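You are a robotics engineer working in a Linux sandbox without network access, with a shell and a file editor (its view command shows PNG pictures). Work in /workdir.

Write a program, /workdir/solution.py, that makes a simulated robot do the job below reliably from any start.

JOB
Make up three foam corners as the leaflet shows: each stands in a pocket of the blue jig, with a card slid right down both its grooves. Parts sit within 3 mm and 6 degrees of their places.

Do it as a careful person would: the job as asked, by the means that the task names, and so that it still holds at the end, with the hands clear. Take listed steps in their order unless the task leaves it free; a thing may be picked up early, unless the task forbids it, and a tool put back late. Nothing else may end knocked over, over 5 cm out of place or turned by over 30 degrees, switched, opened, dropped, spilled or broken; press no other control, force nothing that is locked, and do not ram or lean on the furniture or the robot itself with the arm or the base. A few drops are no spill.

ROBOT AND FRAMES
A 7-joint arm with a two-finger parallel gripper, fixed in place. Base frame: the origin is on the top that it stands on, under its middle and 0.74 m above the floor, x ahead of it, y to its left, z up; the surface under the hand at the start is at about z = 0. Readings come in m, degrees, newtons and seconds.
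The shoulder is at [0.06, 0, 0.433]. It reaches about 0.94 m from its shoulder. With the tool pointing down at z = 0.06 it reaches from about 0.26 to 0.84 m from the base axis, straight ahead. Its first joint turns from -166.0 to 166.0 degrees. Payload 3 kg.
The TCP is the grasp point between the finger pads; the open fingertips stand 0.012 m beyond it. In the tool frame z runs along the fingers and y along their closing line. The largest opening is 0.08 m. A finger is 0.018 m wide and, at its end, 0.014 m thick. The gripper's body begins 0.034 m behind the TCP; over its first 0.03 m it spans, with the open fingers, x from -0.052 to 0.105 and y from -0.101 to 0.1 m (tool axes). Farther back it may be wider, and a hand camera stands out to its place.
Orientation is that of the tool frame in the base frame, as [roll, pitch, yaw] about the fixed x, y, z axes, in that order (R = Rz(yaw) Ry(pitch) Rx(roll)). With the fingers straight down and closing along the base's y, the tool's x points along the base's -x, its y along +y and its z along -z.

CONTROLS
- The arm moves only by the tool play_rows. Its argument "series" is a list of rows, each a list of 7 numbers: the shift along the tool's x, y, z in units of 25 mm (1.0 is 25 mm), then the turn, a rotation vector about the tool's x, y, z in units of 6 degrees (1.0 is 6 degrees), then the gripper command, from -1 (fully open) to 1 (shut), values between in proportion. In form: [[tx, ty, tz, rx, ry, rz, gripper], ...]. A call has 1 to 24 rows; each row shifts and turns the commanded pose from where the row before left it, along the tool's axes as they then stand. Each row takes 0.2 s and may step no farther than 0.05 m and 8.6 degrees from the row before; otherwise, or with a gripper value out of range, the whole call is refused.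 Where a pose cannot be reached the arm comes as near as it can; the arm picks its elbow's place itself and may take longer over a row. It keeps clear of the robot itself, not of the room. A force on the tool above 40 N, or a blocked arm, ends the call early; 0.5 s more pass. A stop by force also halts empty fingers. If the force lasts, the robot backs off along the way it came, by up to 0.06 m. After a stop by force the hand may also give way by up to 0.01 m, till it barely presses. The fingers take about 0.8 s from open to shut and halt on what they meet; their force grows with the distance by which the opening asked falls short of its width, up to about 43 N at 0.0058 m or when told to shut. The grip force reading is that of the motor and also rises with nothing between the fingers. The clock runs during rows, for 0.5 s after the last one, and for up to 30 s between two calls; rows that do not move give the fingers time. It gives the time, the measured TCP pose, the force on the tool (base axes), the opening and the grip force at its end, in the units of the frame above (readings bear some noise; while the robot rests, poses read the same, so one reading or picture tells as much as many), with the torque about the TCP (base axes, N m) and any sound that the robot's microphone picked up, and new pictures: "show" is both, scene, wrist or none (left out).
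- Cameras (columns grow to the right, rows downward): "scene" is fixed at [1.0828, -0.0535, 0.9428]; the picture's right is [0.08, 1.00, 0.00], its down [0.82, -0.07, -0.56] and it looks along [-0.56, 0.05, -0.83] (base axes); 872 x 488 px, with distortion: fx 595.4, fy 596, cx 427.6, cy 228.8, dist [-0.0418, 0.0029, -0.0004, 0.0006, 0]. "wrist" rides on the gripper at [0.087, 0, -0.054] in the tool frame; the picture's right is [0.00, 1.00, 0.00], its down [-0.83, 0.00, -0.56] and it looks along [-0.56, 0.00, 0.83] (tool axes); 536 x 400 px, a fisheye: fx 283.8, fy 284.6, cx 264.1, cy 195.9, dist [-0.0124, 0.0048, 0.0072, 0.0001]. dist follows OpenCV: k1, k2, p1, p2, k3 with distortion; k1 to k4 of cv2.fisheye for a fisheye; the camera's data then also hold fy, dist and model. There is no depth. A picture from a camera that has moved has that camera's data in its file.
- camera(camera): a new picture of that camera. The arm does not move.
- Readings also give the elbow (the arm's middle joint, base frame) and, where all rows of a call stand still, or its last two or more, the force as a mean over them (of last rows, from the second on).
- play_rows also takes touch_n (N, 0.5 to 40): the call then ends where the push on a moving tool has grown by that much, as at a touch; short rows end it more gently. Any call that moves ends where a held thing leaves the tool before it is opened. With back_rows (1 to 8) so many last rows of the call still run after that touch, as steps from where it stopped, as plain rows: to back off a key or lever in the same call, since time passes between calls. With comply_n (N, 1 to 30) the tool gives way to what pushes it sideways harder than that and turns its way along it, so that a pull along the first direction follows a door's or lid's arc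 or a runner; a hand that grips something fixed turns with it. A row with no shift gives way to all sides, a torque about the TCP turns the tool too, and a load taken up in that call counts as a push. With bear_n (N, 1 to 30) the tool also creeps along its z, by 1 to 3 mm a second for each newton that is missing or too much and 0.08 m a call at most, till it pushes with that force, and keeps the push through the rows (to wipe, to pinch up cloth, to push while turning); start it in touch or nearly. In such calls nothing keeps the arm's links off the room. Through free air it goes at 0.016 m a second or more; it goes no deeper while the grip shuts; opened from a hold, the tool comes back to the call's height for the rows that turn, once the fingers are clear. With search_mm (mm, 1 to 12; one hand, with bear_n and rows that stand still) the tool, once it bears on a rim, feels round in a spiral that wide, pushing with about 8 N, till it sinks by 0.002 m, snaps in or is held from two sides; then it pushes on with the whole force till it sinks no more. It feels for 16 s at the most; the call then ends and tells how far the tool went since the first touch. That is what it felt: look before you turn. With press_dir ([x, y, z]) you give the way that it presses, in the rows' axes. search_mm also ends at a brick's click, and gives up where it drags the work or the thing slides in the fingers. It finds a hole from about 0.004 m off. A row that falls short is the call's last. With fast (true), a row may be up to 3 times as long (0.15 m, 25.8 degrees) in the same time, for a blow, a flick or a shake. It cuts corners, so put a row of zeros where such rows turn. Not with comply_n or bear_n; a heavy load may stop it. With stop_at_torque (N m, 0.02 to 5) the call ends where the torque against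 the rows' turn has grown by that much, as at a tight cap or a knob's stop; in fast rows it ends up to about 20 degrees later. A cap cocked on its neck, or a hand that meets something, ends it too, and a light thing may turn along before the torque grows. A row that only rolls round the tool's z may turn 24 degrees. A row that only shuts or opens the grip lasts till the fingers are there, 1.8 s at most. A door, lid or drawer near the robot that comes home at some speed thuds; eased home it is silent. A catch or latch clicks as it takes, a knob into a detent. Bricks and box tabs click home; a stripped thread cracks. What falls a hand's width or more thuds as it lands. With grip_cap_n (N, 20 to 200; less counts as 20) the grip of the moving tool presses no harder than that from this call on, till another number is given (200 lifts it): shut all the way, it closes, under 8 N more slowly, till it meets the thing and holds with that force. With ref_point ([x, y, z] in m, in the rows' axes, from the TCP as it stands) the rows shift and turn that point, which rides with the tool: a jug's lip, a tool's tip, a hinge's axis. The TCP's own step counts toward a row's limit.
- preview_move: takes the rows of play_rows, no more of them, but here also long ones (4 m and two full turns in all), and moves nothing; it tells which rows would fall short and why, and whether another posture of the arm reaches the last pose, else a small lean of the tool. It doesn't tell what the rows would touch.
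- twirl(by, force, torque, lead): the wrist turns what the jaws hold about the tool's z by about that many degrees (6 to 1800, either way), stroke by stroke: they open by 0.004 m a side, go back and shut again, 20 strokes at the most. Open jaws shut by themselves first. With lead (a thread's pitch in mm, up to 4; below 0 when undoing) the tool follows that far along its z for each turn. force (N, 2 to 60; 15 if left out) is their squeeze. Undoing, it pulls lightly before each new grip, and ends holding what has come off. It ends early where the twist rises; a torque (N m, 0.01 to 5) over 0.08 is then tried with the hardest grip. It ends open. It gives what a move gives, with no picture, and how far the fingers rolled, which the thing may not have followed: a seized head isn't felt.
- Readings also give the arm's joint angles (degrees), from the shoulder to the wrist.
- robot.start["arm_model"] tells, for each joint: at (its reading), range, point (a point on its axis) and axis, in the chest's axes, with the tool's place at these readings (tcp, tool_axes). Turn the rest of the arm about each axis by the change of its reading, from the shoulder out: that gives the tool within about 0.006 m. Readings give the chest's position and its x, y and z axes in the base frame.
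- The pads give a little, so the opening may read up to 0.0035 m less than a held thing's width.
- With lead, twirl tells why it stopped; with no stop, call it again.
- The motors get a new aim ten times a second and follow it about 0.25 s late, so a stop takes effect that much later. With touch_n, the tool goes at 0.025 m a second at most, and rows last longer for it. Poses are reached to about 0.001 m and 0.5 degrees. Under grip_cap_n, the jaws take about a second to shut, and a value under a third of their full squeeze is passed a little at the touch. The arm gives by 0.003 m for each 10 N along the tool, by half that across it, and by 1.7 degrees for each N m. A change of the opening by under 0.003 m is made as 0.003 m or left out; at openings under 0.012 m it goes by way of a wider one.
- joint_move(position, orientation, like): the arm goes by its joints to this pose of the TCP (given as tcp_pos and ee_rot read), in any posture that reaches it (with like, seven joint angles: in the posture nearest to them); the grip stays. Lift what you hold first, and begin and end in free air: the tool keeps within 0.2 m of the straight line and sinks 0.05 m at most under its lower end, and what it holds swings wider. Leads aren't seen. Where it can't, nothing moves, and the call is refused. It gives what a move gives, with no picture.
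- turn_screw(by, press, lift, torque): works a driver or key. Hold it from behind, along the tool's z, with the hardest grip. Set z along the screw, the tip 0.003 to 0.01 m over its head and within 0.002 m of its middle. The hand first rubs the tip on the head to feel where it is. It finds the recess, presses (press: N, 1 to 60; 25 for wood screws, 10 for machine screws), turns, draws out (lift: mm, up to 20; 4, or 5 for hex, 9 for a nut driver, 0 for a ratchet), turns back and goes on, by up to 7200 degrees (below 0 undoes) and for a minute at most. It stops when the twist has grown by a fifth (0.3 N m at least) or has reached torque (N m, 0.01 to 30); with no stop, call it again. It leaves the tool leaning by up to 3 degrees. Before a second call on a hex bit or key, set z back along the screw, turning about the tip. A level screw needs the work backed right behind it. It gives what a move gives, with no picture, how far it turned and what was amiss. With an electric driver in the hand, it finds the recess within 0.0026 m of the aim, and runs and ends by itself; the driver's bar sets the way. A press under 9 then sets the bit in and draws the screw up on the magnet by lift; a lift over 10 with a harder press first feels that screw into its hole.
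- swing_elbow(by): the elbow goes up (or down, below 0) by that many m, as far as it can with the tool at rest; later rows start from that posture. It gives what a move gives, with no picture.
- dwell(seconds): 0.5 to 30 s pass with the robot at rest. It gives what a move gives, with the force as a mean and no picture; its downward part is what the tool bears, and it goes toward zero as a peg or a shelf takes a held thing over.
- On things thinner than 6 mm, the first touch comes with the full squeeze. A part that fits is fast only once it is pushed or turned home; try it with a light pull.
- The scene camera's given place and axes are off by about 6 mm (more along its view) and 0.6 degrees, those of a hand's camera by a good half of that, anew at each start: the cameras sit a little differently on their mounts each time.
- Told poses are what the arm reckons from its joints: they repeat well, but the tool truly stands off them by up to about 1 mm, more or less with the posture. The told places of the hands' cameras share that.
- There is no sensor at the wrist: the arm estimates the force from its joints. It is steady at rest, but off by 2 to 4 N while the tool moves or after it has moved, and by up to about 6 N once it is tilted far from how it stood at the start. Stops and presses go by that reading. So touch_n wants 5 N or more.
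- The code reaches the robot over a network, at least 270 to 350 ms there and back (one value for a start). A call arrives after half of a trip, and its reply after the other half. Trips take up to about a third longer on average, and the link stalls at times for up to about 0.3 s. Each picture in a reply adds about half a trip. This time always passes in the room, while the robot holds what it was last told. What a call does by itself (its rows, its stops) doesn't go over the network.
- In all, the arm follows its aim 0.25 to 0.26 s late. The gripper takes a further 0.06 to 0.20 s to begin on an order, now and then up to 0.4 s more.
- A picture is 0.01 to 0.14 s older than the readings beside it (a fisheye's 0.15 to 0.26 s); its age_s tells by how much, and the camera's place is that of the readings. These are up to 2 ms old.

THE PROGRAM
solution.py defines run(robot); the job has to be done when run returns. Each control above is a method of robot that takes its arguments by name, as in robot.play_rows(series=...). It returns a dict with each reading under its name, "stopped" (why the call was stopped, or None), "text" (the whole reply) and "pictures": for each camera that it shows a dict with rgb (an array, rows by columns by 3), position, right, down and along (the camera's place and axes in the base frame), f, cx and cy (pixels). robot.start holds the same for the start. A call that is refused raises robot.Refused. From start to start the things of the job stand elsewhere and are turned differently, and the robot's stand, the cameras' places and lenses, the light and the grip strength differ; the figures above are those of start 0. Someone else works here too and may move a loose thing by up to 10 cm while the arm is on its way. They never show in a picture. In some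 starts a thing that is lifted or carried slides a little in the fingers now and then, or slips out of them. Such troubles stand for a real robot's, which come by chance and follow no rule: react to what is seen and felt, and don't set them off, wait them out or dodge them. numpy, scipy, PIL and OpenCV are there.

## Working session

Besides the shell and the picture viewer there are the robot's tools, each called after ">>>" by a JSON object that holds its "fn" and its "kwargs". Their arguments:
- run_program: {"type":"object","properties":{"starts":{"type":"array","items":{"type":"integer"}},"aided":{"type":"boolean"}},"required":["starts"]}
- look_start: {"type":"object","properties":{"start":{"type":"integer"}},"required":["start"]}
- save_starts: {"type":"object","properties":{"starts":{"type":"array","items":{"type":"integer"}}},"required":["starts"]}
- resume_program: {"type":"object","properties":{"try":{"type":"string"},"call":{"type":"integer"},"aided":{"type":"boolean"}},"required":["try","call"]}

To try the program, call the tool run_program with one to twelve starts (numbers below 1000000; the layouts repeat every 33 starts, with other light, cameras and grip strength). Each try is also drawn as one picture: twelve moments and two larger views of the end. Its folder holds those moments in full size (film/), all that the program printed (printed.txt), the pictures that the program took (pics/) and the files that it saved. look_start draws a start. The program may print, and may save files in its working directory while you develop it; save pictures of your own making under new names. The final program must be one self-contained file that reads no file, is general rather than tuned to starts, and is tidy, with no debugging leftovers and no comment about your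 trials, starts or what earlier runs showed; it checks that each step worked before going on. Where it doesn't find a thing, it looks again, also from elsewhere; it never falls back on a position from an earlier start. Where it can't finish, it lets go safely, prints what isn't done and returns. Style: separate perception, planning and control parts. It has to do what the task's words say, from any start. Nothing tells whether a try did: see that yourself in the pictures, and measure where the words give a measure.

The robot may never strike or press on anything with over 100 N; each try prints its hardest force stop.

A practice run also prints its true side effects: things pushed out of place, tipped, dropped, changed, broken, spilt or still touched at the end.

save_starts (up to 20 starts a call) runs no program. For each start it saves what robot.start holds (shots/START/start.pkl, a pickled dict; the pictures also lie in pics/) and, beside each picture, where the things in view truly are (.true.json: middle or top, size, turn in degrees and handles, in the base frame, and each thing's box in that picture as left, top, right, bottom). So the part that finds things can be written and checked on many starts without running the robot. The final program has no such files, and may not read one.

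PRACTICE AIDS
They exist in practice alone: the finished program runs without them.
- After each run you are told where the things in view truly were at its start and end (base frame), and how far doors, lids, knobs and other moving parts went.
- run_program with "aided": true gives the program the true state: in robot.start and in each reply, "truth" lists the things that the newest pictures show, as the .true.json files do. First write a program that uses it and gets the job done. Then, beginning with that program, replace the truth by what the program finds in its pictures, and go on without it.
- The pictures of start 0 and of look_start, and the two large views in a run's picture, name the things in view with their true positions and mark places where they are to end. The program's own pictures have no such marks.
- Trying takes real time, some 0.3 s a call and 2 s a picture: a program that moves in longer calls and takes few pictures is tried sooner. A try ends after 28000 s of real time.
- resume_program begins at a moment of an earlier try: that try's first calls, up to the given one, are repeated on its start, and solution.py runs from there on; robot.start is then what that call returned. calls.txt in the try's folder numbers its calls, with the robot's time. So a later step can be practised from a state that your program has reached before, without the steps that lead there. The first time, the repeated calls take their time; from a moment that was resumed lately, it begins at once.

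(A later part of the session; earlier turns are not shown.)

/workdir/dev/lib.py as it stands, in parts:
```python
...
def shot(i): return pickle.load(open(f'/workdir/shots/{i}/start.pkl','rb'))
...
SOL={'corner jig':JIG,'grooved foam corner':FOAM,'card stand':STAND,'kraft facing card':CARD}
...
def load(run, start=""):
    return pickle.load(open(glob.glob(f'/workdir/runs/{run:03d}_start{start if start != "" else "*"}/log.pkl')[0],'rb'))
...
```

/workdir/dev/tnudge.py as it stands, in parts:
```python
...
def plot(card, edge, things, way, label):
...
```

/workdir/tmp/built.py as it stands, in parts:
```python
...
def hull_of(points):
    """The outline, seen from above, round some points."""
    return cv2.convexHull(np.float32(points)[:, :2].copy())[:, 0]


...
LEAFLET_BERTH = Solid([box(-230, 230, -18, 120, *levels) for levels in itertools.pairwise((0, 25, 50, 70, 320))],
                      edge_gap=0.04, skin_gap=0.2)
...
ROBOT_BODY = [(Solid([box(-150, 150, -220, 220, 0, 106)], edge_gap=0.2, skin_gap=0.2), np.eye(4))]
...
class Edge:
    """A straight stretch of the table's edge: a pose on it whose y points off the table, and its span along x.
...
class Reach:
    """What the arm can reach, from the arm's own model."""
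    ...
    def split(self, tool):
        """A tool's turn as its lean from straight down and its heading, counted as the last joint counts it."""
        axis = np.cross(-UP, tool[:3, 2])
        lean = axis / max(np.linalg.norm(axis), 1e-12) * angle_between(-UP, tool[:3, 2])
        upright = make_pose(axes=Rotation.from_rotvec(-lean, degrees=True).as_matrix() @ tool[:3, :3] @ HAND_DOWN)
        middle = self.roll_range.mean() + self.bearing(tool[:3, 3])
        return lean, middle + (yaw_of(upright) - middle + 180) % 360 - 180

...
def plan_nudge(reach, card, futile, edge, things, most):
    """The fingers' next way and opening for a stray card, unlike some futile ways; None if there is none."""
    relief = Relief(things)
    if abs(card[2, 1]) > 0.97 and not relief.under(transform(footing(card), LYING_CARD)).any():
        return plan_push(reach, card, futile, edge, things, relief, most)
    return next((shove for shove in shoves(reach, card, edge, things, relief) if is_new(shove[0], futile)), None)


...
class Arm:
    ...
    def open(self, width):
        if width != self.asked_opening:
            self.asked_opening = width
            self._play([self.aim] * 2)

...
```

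>>> {"fn": "run_program", "kwargs": {"starts": [10,12,14,22,1], "aided": true}}

```text
start 10: the program ran to its end; ended at 1222 s after 541 calls; force stops 1, the hardest at 40 N; side effects: none; picture: runs/057_start10/film.png
truly, at the start (base frame, m): corner jig middle [0.417, 0.36, 0.015], turned -65.0 degrees; grooved foam corner middle [0.758, 0.275, 0.056], turned -176.0 degrees; kraft facing card middle [0.114, 0.397, 0.047], turned -174.0 degrees; kraft facing card middle [0.121, 0.339, 0.047], turned -174.0 degrees; grooved foam corner middle [0.632, 0.277, 0.056], turned -88.0 degrees; kraft facing card middle [0.127, 0.288, 0.047], turned -174.0 degrees; kraft facing card middle [0.031, 0.385, 0.047], turned -174.0 degrees; grooved foam corner middle [0.674, 0.45, 0.058], turned -48.0 degrees; kraft facing card middle [0.037, 0.33, 0.047], turned -174.0 degrees; kraft facing card middle [0.043, 0.275, 0.047], turned -174.0 degrees; corner leaflet middle [0.401, 0.062, 0.133], turned -179.0 degrees; card stand middle [0.079, 0.336, 0.012], turned -174.0 degrees; corner board middle [0.695, 0.337, 0.003], turned 180.0 degrees
truly, at the end (base frame, m): corner jig middle [0.417, 0.36, 0.015], turned -65.0 degrees; grooved foam corner middle [0.416, 0.356, 0.064], turned -64.0 degrees; kraft facing card middle [0.392, 0.458, 0.073], turned 116.0 degrees; kraft facing card middle [0.443, 0.356, 0.073], turned 116.0 degrees; grooved foam corner middle [0.366, 0.458, 0.064], turned -64.0 degrees; kraft facing card middle [0.346, 0.475, 0.073], turned 26.0 degrees; grooved foam corner middle [0.465, 0.253, 0.064], turned -65.0 degrees; kraft facing card middle [0.396, 0.373, 0.073], turned 26.0 degrees; kraft facing card middle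 [0.491, 0.254, 0.073], turned 115.0 degrees; card stand middle [0.079, 0.338, 0.012], turned -174.0 degrees
50 Setback DROP card [278. 442. 224.]
50 Setback: the held thing left the tool (injected).
60 Done card v3/18 0.86 [222. 474.   2.] t89 n1 
60 Done nudge0 L0 [252. 411.   9.] > [218. 483.] 0 1s
75 Done card v3/21 0.89 [181. 507.   1.] t89 n2 
75 Done nudge22 L0 [214. 480.   9.] > [172. 515.] 0 1s
93 Done card v3/24 0.86 [182. 507.   2.] t89 n2 
93 Done nudge22 L0 [144. 462.   9.] > [186. 490.] 21 3s
110 Done card v3/27 0.88 [200. 539.   1.] t90 n1 
110 Done nudge0 L0 [148. 541.   9.] > [200. 523.] 0 1s
128 Done card v3/30 0.85 [235. 538.   1.] t89 n1 
128 Done nudge0 L0 [191. 521.   9.] > [206. 524.] 0 1s
145 Done card v3/33 0.87 [239. 540.   1.] t91 n1 
146 Done scoop lean 46 slant 0
166 Done restock True
322 Setback DROP card [267. 315. 224.]
322 Setback: the held thing left the tool (injected).
334 Done card v3/69 0.88 [187. 291.   5.] t90 n8 
334 Done None 1s
334 Done make_room False [ 74. 375.]
334 Done restock False
369 Done card v3/76 0.82 [187. 292.   4.] t90 n8 
369 Done None 2s
378 Done make_room True [ 31. 419.]
386 Done card v3/79 0.86 [187. 291.   1.] t90 n0 
386 Done None 2s
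386 Done make_room False [ 30. 419.]
386 Done nudge0 L0 [139. 304.   9.] > [178. 297.] 0 3s
405 Done card v3/82 0.87 [218. 286.   1.] t90 n0 
405 Done nudge0 L15 [216. 225.  12.] > [225. 280.] 0 1s
427 Done card v3/85 0.88 [226. 333.   1.] t90 n0 
427 Done nudge22 L0 [216. 276.   9.] > [238. 382.] 29 1s
444 Done card v3/88 0.86 [227. 398.   1.] t91 n1 
444 Done nudge0 L0 [238. 336.   9.] > [215. 469.] 0 2s
461 Done card v3/91 0.90 [206. 523.   1.] t91 n1 
462 Done scoop lean 46 slant 0
482 Done restock True
539 Done: three corners are made up.

start 12: the program ran to its end; ended at 1373 s after 599 calls; force stops 1, the hardest at 40 N; side effects: none; picture: runs/057_start12/film.png
truly, at the start (base frame, m): corner jig middle [0.427, 0.342, 0.015], turned 104.0 degrees; grooved foam corner middle [0.893, 0.227, 0.056], turned -156.0 degrees; kraft facing card middle [0.217, 0.394, 0.047], turned 180.0 degrees; kraft facing card middle [0.217, 0.335, 0.047], turned 180.0 degrees; grooved foam corner middle [0.726, 0.312, 0.056], turned 69.0 degrees; kraft facing card middle [0.217, 0.284, 0.047], turned 180.0 degrees; kraft facing card middle [0.133, 0.39, 0.047], turned 180.0 degrees; grooved foam corner middle [0.816, 0.487, 0.053], turned 99.0 degrees; kraft facing card middle [0.133, 0.335, 0.047], turned 180.0 degrees; kraft facing card middle [0.133, 0.28, 0.047], turned 180.0 degrees; corner leaflet middle [0.457, 0.009, 0.133], turned -175.0 degrees
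truly, at the end (base frame, m): corner jig middle [0.427, 0.342, 0.015], turned 104.0 degrees; grooved foam corner middle [0.428, 0.347, 0.064], turned 104.0 degrees; kraft facing card middle [0.418, 0.435, 0.073], turned 14.0 degrees; kraft facing card middle [0.472, 0.215, 0.073], turned 14.0 degrees; grooved foam corner middle [0.457, 0.235, 0.064], turned 104.0 degrees; kraft facing card middle [0.444, 0.326, 0.073], turned 15.0 degrees; kraft facing card middle [0.43, 0.24, 0.073], turned 104.0 degrees; grooved foam corner middle [0.402, 0.456, 0.064], turned 104.0 degrees; kraft facing card middle [0.403, 0.351, 0.073], turned 104.0 degrees; kraft facing card middle [0.376, 0.46, 0.073], turned 104.0 degrees; card stand middle [0.175, 0.338, 0.012], turned 180.0 degrees
54 Setback DROP card [355. 308. 225.]
54 Setback: the held thing left the tool (injected).
66 Done card v3/18 0.88 [294. 301.   4.] t86 n5 
66 Done nudge0 L0 [308. 243.   9.] > [298. 282.] 0 1s
83 Done card v3/21 0.91 [291. 321.   4.] t94 n5 
83 Done nudge0 L0 [283. 378.   9.] > [316. 340.] 0 1s
101 Done card v3/24 0.86 [301. 296.   4.] t94 n4 
101 Done None 2s
101 Done make_room False [176. 339.]
101 Done restock False
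134 Done card v3/31 0.89 [301. 295.   4.] t94 n4 
134 Done None 2s
134 Done make_room False [176. 339.]
134 Done restock False
143 Setback: the card has slid in the fingers.
168 Done card v3/37 0.87 [301. 295.   4.] t94 n4 
168 Done None 2s
168 Done make_room False [176. 339.]
168 Done restock False
258 Done card v3/58 0.91 [301. 295.   3.] t86 n4 
258 Done None 2s
258 Done make_room False [176. 339.]
258 Done restock False
268 Setback DROP card [208. 361. 225.]
268 Setback: the held thing left the tool (injected).
278 Done card v3/63 0.82 [133. 365.  45.] t1 n89 [([300, 294, 4], 86)]
279 Done scoop lean 1 slant 0
298 Done restock True
329 Done card v3/71 0.88 [300. 295.   3.] t93 n3 
329 Done None 2s
329 Done make_room False [176. 339.]
329 Done restock False
390 Done card v3/86 0.93 [303. 302.   0.] t90 n2 
390 Done None 2s
390 Done make_room False [175. 378.]
390 Done restock False
422 Done card v3/93 0.91 [303. 302.   1.] t90 n2 
422 Done None 2s
430 Done make_room True [ 39. 414.]
436 Done card v3/96 0.93 [304. 302.   1.] t91 n1 
436 Done nudge0 L0 [316. 253.   9.] > [256. 496.] 0 5s
452 Done card v3/99 0.92 [266. 464.   1.] t90 n1 
452 Done nudge0 L0 [300. 422.   9.] > [287. 475.] 0 4s
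466 Done card v3/102 0.89 [248. 498.   1.] t90 n1 
466 Done nudge22 L15 [273. 469.  11.] > [221. 531.] 21 2s
481 Done card v3/105 0.90 [193. 543.   0.] t90 n0 
482 Done SIDE
482 Done scoop lean 45 slant 90
522 Done card v3/115 0.82 [ 83. 469.  30.] t90 n85 
523 Done scoop lean 35 slant 55
541 Done restock True
597 Done: three corners are made up.

start 14: the program ran to its end; ended at 902 s after 408 calls; force stops 0; side effects: none; picture: runs/057_start14/film.png
truly, at the start (base frame, m): corner jig middle [0.429, 0.357, 0.015], turned 140.0 degrees; grooved foam corner middle [0.87, 0.263, 0.056], turned 119.0 degrees; kraft facing card middle [0.167, 0.394, 0.047], turned 180.0 degrees; kraft facing card middle [0.167, 0.335, 0.047], turned 180.0 degrees; grooved foam corner middle [0.682, 0.277, 0.056], turned -88.0 degrees; kraft facing card middle [0.167, 0.284, 0.047], turned 180.0 degrees; kraft facing card middle [0.083, 0.39, 0.047], turned 180.0 degrees; grooved foam corner middle [0.745, 0.401, 0.056], turned 93.0 degrees; kraft facing card middle [0.083, 0.335, 0.047], turned 180.0 degrees; kraft facing card middle [0.083, 0.28, 0.047], turned 180.0 degrees; card stand middle [0.125, 0.337, 0.012], turned 180.0 degrees; corner leaflet middle [0.426, 0.001, 0.133], turned -166.0 degrees
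truly, at the end (base frame, m): corner jig middle [0.429, 0.357, 0.015], turned 140.0 degrees; grooved foam corner middle [0.342, 0.434, 0.064], turned 140.0 degrees; kraft facing card middle [0.493, 0.278, 0.073], turned 140.0 degrees; kraft facing card middle [0.407, 0.35, 0.073], turned 140.0 degrees; grooved foam corner middle [0.516, 0.29, 0.064], turned 140.0 degrees; kraft facing card middle [0.318, 0.422, 0.073], turned 140.0 degrees; kraft facing card middle [0.541, 0.283, 0.073], turned 50.0 degrees; grooved foam corner middle [0.43, 0.362, 0.064], turned 140.0 degrees; kraft facing card middle [0.455, 0.355, 0.073], turned 50.0 degrees; kraft facing card middle [0.366, 0.427, 0.073], turned 51.0 degrees; card stand middle [0.124, 0.338, 0.012], turned 180.0 degrees
54 Setback DROP card [239. 386. 225.]
54 Setback: the held thing left the tool (injected).
65 Done card v3/19 0.90 [233. 452.   9.] t83 n11 
65 Done nudge0 L0 [237. 405.   9.] > [233. 445.] 0 0s
81 Done card v3/22 0.80 [230. 483.   2.] t90 n4 
81 Done nudge0 L0 [219. 432.   9.] > [215. 487.] 0 5s
98 Done card v3/25 0.85 [232. 507.   2.] t90 n3 
98 Done nudge22 L0 [289. 494.   9.] > [204. 497.] 39 1s
115 Done card v3/28 0.90 [178. 539.   2.] t89 n3 
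116 Done scoop lean 56 slant 0
135 Done restock True
246 Setback: the card has slid in the fingers.
407 Done: three corners are made up.

start 22: the program ran to its end; ended at 1670 s after 621 calls; force stops 0; side effects: none; picture: runs/057_start22/film.png
truly, at the start (base frame, m): corner jig middle [0.433, 0.37, 0.015], turned 77.0 degrees; grooved foam corner middle [0.846, 0.331, 0.056], turned -170.0 degrees; kraft facing card middle [0.217, 0.394, 0.047], turned 180.0 degrees; kraft facing card middle [0.217, 0.335, 0.047], turned 180.0 degrees; grooved foam corner middle [0.72, 0.32, 0.056], turned -82.0 degrees; kraft facing card middle [0.217, 0.284, 0.047], turned 180.0 degrees; kraft facing card middle [0.133, 0.39, 0.047], turned 180.0 degrees; grooved foam corner middle [0.77, 0.45, 0.056], turned 99.0 degrees; kraft facing card middle [0.133, 0.335, 0.047], turned 180.0 degrees; kraft facing card middle [0.133, 0.28, 0.047], turned 180.0 degrees; corner leaflet middle [0.539, 0.038, 0.133], turned -177.0 degrees; corner board middle [0.777, 0.386, 0.003], turned -174.0 degrees; card stand middle [0.175, 0.337, 0.012], turned 180.0 degrees
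truly, at the end (base frame, m): corner jig middle [0.433, 0.37, 0.015], turned 77.0 degrees; grooved foam corner middle [0.462, 0.483, 0.064], turned 77.0 degrees; kraft facing card middle [0.392, 0.28, 0.073], turned 77.0 degrees; kraft facing card middle [0.416, 0.389, 0.073], turned 77.0 degrees; grooved foam corner middle [0.412, 0.263, 0.064], turned 77.0 degrees; kraft facing card middle [0.355, 0.461, 0.008], turned 126.0 degrees; kraft facing card middle [0.418, 0.238, 0.073], turned 167.0 degrees; grooved foam corner middle [0.436, 0.374, 0.064], turned 77.0 degrees; kraft facing card middle [0.442, 0.349, 0.073], turned 167.0 degrees; kraft facing card middle [0.441, 0.499, 0.073], turned 77.0 degrees; card stand middle [0.175, 0.338, 0.012], turned 180.0 degrees
51 Setback DROP card [312. 343. 225.]
51 Setback: the held thing left the tool (injected).
61 Done card v3/18 0.87 [236. 423.  14.] t89 n32 
61 Done nudge0 L0 [178. 446.  21.] > [270. 409.] 0 2s
76 Done card v3/21 0.89 [252. 422.   7.] t91 n2 
76 Done nudge0 L0 [199. 459.   9.] > [273. 431.] 0 3s
93 Done card v3/24 0.89 [311. 388.   1.] t91 n2 
93 Done nudge0 L15 [298. 340.  13.] > [331. 384.] 0 2s
108 Done card v3/27 0.90 [320. 424.   1.] t89 n2 
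108 Done nudge22 L0 [311. 383.   9.] > [332. 477.] 26 2s
124 Done card v3/30 0.91 [324. 511.   1.] t90 n1 
124 Done nudge22 L0 [381. 522.   9.] > [262. 495.] 60 1s
142 Done card v3/33 0.93 [235. 540.   2.] t90 n4 
143 Done scoop lean 50 slant 0
163 Done restock True
332 Setback DROP card [338. 429. 224.]
332 Setback: the held thing left the tool (injected).
343 Done card v3/74 0.91 [354. 461.   9.] t84 n11 
343 Done None 8s
343 Done make_room False [174. 381.]
343 Done restock False
374 Done card v3/81 0.91 [354. 461.   9.] t84 n10 
374 Done None 6s
382 Done make_room True [ 38. 418.]
390 Done card v3/84 0.89 [354. 461.   9.] t96 n10 
390 Done None 7s
390 Done make_room False [ 38. 418.]
397 Done card v3/87 0.91 [354. 460.   9.] t85 n7 
397 Done None 6s
397 Done make_room False [ 38. 418.]
403 Done card v3/90 0.89 [354. 461.  10.] t96 n11 
403 Done None 7s
403 Done make_room False [ 38. 419.]
411 Done card v3/93 0.91 [354. 461.  10.] t96 n11 
411 Done make_room False [ 38. 419.]
418 Done card v3/96 0.88 [354. 461.   9.] t97 n11 
418 Done None 6s
418 Done make_room False [ 38. 419.]
466 Done restock False
466 Setback: no card is left in the stand.
501 Done card v3/123 0.92 [355. 461.   9.] t96 n10 
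501 Done None 6s
508 Done make_room True [ 53. 409.]
514 Done card v3/126 0.89 [355. 461.   9.] t84 n10 
514 Done None 6s
514 Done make_room False [ 53. 409.]
520 Done card v3/129 0.90 [354. 461.   9.] t96 n10 
520 Done make_room False [ 53. 409.]
527 Done card v3/132 0.92 [355. 461.   9.] t84 n7 
527 Done None 5s
527 Done make_room False [ 53. 409.]
535 Done card v3/135 0.93 [355. 461.   9.] t96 n10 
535 Done None 6s
535 Done make_room False [ 53. 409.]
535 Done None 7s
543 Done card v3/138 0.93 [354. 460.  11.] t85 n11 
543 Done make_room False [ 53. 411.]
551 Done card v3/141 0.92 [354. 461.  10.] t96 n11 
551 Done None 6s
551 Done make_room False [ 53. 411.]
598 Done restock False
598 Setback: no card is left in the stand.
619 Not done: the corner in pocket 3 isn't made up.

start 1: the program ran to its end; ended at 1368 s after 535 calls; force stops 0; side effects: none; picture: runs/057_start1/film.png
truly, at the start (base frame, m): corner jig middle [0.388, 0.298, 0.015], turned -55.0 degrees; grooved foam corner middle [0.742, 0.226, 0.056], turned -177.0 degrees; kraft facing card middle [0.117, 0.344, 0.047], turned 180.0 degrees; kraft facing card middle [0.117, 0.285, 0.047], turned 180.0 degrees; grooved foam corner middle [0.616, 0.23, 0.056], turned -89.0 degrees; kraft facing card middle [0.117, 0.234, 0.047], turned 180.0 degrees; kraft facing card middle [0.033, 0.34, 0.047], turned 180.0 degrees; grooved foam corner middle [0.701, 0.424, 0.055], turned 18.0 degrees; kraft facing card middle [0.033, 0.285, 0.047], turned 180.0 degrees; kraft facing card middle [0.033, 0.23, 0.047], turned 180.0 degrees; card stand middle [0.075, 0.287, 0.012], turned 180.0 degrees
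truly, at the end (base frame, m): corner jig middle [0.388, 0.298, 0.015], turned -55.0 degrees; grooved foam corner middle [0.387, 0.293, 0.064], turned -55.0 degrees; kraft facing card middle [0.205, 0.337, 0.001], turned -99.0 degrees; kraft facing card middle [0.301, 0.399, 0.073], turned 36.0 degrees; grooved foam corner middle [0.324, 0.386, 0.064], turned -55.0 degrees; kraft facing card middle [0.225, 0.347, 0.002], turned 71.0 degrees; kraft facing card middle [0.349, 0.391, 0.073], turned 125.0 degrees; grooved foam corner middle [0.451, 0.201, 0.064], turned -56.0 degrees; kraft facing card middle [0.412, 0.298, 0.073], turned 125.0 degrees; kraft facing card middle [0.366, 0.307, 0.073], turned 35.0 degrees; card stand middle [0.076, 0.287, 0.012], turned -180.0 degrees
.   2.] t89 n1 
297 Done card v5/73 0.53 [205. 337.   2.] t88 n3 
299 Done card v6/74 0.55 [205. 337.   2.] t88 n3 
299 Done None 3s
306 Done make_room True [ 17. 397.]
314 Done card v3/77 0.46 [205. 338.   6.] t97 n7 [([204, 337, 1], 90), ([224, 347, 2], 90)]
319 Done card v4/78 0.39 [206. 339.   4.] t95 n5 [([204, 337, 1], 90), ([224, 347, 2], 90)]
322 Done card v5/79 0.48 [206. 338.   3.] t93 n3 
324 Done card v6/80 0.51 [206. 338.   2.] t92 n2 
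332 Done card v3/83 0.24 [220. 342.   8.] t81 n10 [([204, 337, 1], 90), ([224, 347, 2], 90)]
335 Done card v4/84 0.31 [223. 343.  10.] t78 n12 [([204, 337, 1], 90), ([224, 347, 2], 90)]
338 Done card v5/85 0.28 [222. 343.   9.] t79 n11 [([204, 337, 1], 90), ([224, 347, 2], 90)]
340 Done card v6/86 0.26 [222. 343.   9.] t79 n11 [([204, 337, 1], 90), ([224, 347, 2], 90)]
348 Done card v3/89 0.43 [221. 333.  10.] t89 n13 [([204, 337, 1], 90), ([224, 347, 2], 90)]
351 Done card v4/90 0.30 [215. 338.   4.] t91 n8 [([204, 337, 1], 90), ([224, 347, 2], 90)]
354 Done card v5/91 0.30 [216. 339.   2.] t92 n2 [([204, 337, 1], 90), ([224, 347, 2], 90)]
356 Done card v6/92 0.29 [216. 339.   3.] t88 n2 [([204, 337, 1], 90), ([224, 347, 2], 90)]
402 Done restock False
402 Setback: no card is left in the stand.
437 Done card v3/119 0.35 [207. 338.  10.] t77 n14 [([205, 337, 1], 90), ([225, 347, 2], 90)]
441 Done card v4/120 0.37 [209. 340.   8.] t79 n12 [([205, 337, 1], 90), ([225, 347, 2], 90)]
444 Done card v5/121 0.36 [208. 340.   7.] t100 n10 [([205, 337, 1], 90), ([225, 347, 2], 90)]
446 Done card v6/122 0.36 [208. 339.   6.] t98 n8 [([205, 337, 1], 90), ([225, 347, 2], 90)]
455 Done card v3/125 0.30 [209. 340.   3.] t96 n8 [([205, 337, 1], 90), ([225, 347, 2], 90)]
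460 Done card v4/126 0.30 [209. 340.   3.] t87 n4 [([205, 337, 1], 90), ([225, 347, 2], 90)]
463 Done card v5/127 0.39 [208. 339.   6.] t81 n9 [([205, 337, 1], 90), ([225, 347, 2], 90)]
465 Done card v6/128 0.28 [209. 340.   2.] t93 n3 [([205, 337, 1], 90), ([225, 347, 2], 90)]
471 Done card v3/131 0.29 [219. 337.   8.] t84 n8 [([205, 337, 1], 90), ([225, 347, 2], 90)]
474 Done card v4/132 0.30 [221. 340.   9.] t79 n11 [([205, 337, 1], 90), ([225, 347, 2], 90)]
477 Done card v5/133 0.29 [222. 341.   9.] t79 n11 [([205, 337, 1], 90), ([225, 347, 2], 90)]
479 Done card v6/134 0.26 [220. 339.   3.] t90 n1 [([205, 337, 1], 90), ([225, 347, 2], 90)]
528 Done restock False
528 Setback: no card is left in the stand.
533 Not done: the corner in pocket 3 isn't made up.
```

```bash
cd /workdir; sed -i 's/plan_nudge(R, card, \[\], edge, things)/plan_nudge(R, card, [], edge, things, 99)/' dev/tnudge.py; cat > tmp/t.py <<'EOF'
exec(open('/workdir/dev/tnudge.py').read().split("if __name__")[0])
ims = []
for run, st, idx in ((57, 22, (74, 84)), (57, 12, (18, 24)), (57, 10, (69,)), (56, 18, (22, 44)), (56, 8, (49,))):
    R = Reach(shot(st)); L = load(run, st)
    for i in idx:
        card, futile, ed, things = L[i]['plan']
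        edge = Edge.__new__(Edge); edge.__dict__.update(ed); edge.outline = hull_of(edge.outline)
        things = [(SOL[n] if n else LEAFLET_BERTH, p) for n, p in things]
        ims.append(plot(card, edge, things + ROBOT_BODY, plan_nudge(R, card, [], edge, things, 99), '%d/%d/%d' % (run, st, i)))
cv2.imwrite('/workdir/tmp/n1.png', np.vstack([np.hstack(ims[j:j + 4]) for j in range(0, len(ims), 4)]))
EOF
python3 tmp/t.py
```

```text
(no output)
```

View /workdir/tmp/n1.png

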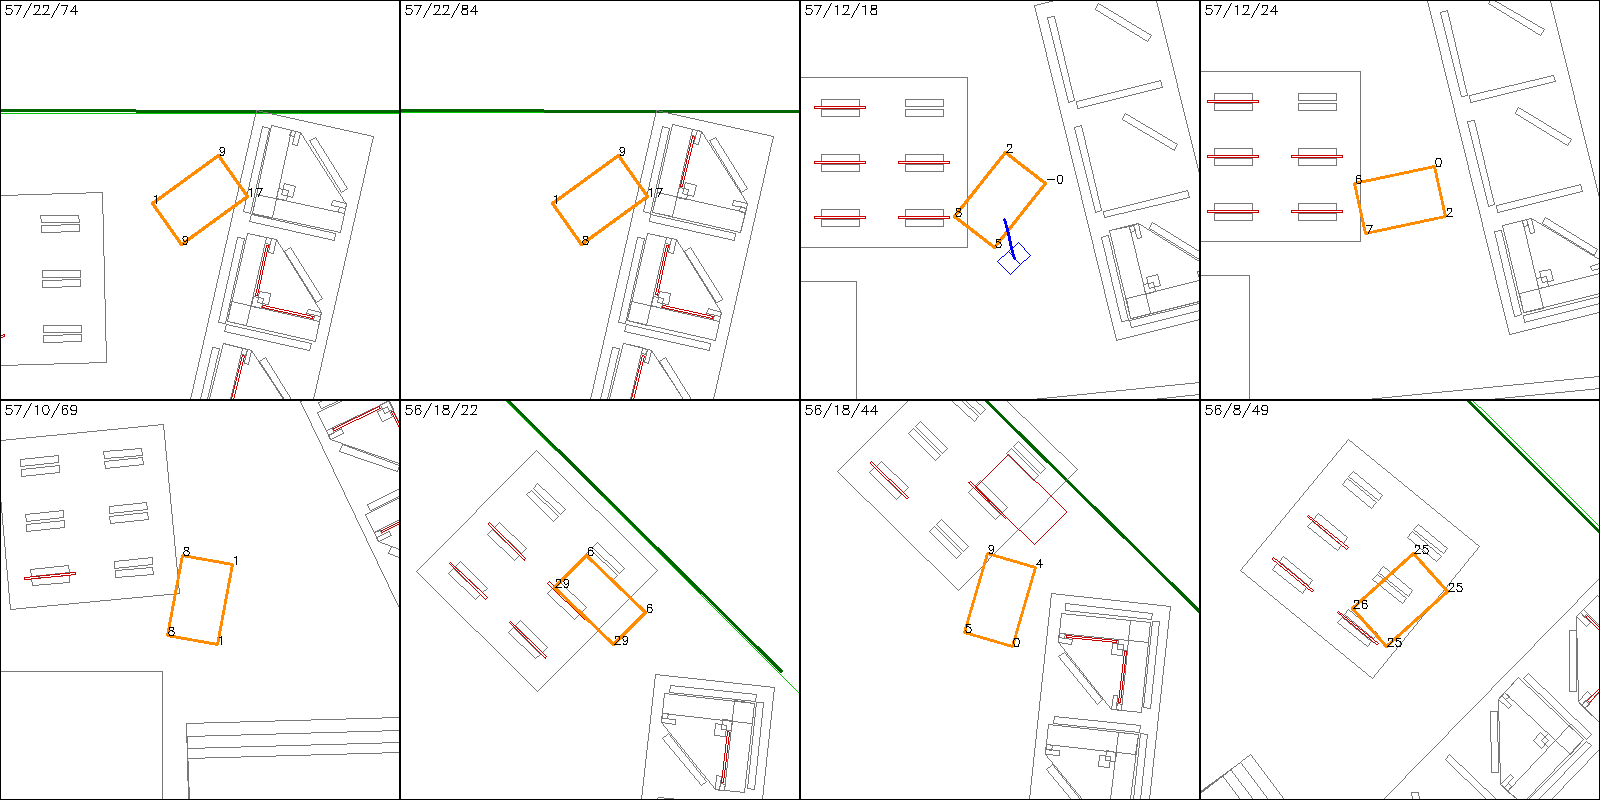

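```bash
cd /workdir; wc -l src/*.py; cat dev/build.sh; python3 dev/lint.py | tail -20
```

```text
   358 src/a_head.py
   298 src/b_view.py
   274 src/c_find.py
   143 src/c_stray.py
   385 src/d_plan.py
   398 src/d_stray.py
   151 src/e_control.py
   303 src/f_scout.py
   591 src/g_job.py
  2901 total
#!/bin/bash
cd /workdir
if [ "$1" = final ]; then cat src/*.py > solution.py; else cat src/*.py dev/debug.py > solution.py; fi
python3 -c "import ast;ast.parse(open('/workdir/solution.py').read())" && wc -l solution.py
UNUSED ['run']
DUP set()
NODOC ['merits', 'merits', 'line_up', 'line_up']
TIGHT 41 turn(axis, degrees):
TIGHT 308 placed(pose, parts):
TIGHT 364 ramp(values, low, hi
TIGHT 658 Kind:
TIGHT 769 table_outline(view):
2901 lines
```

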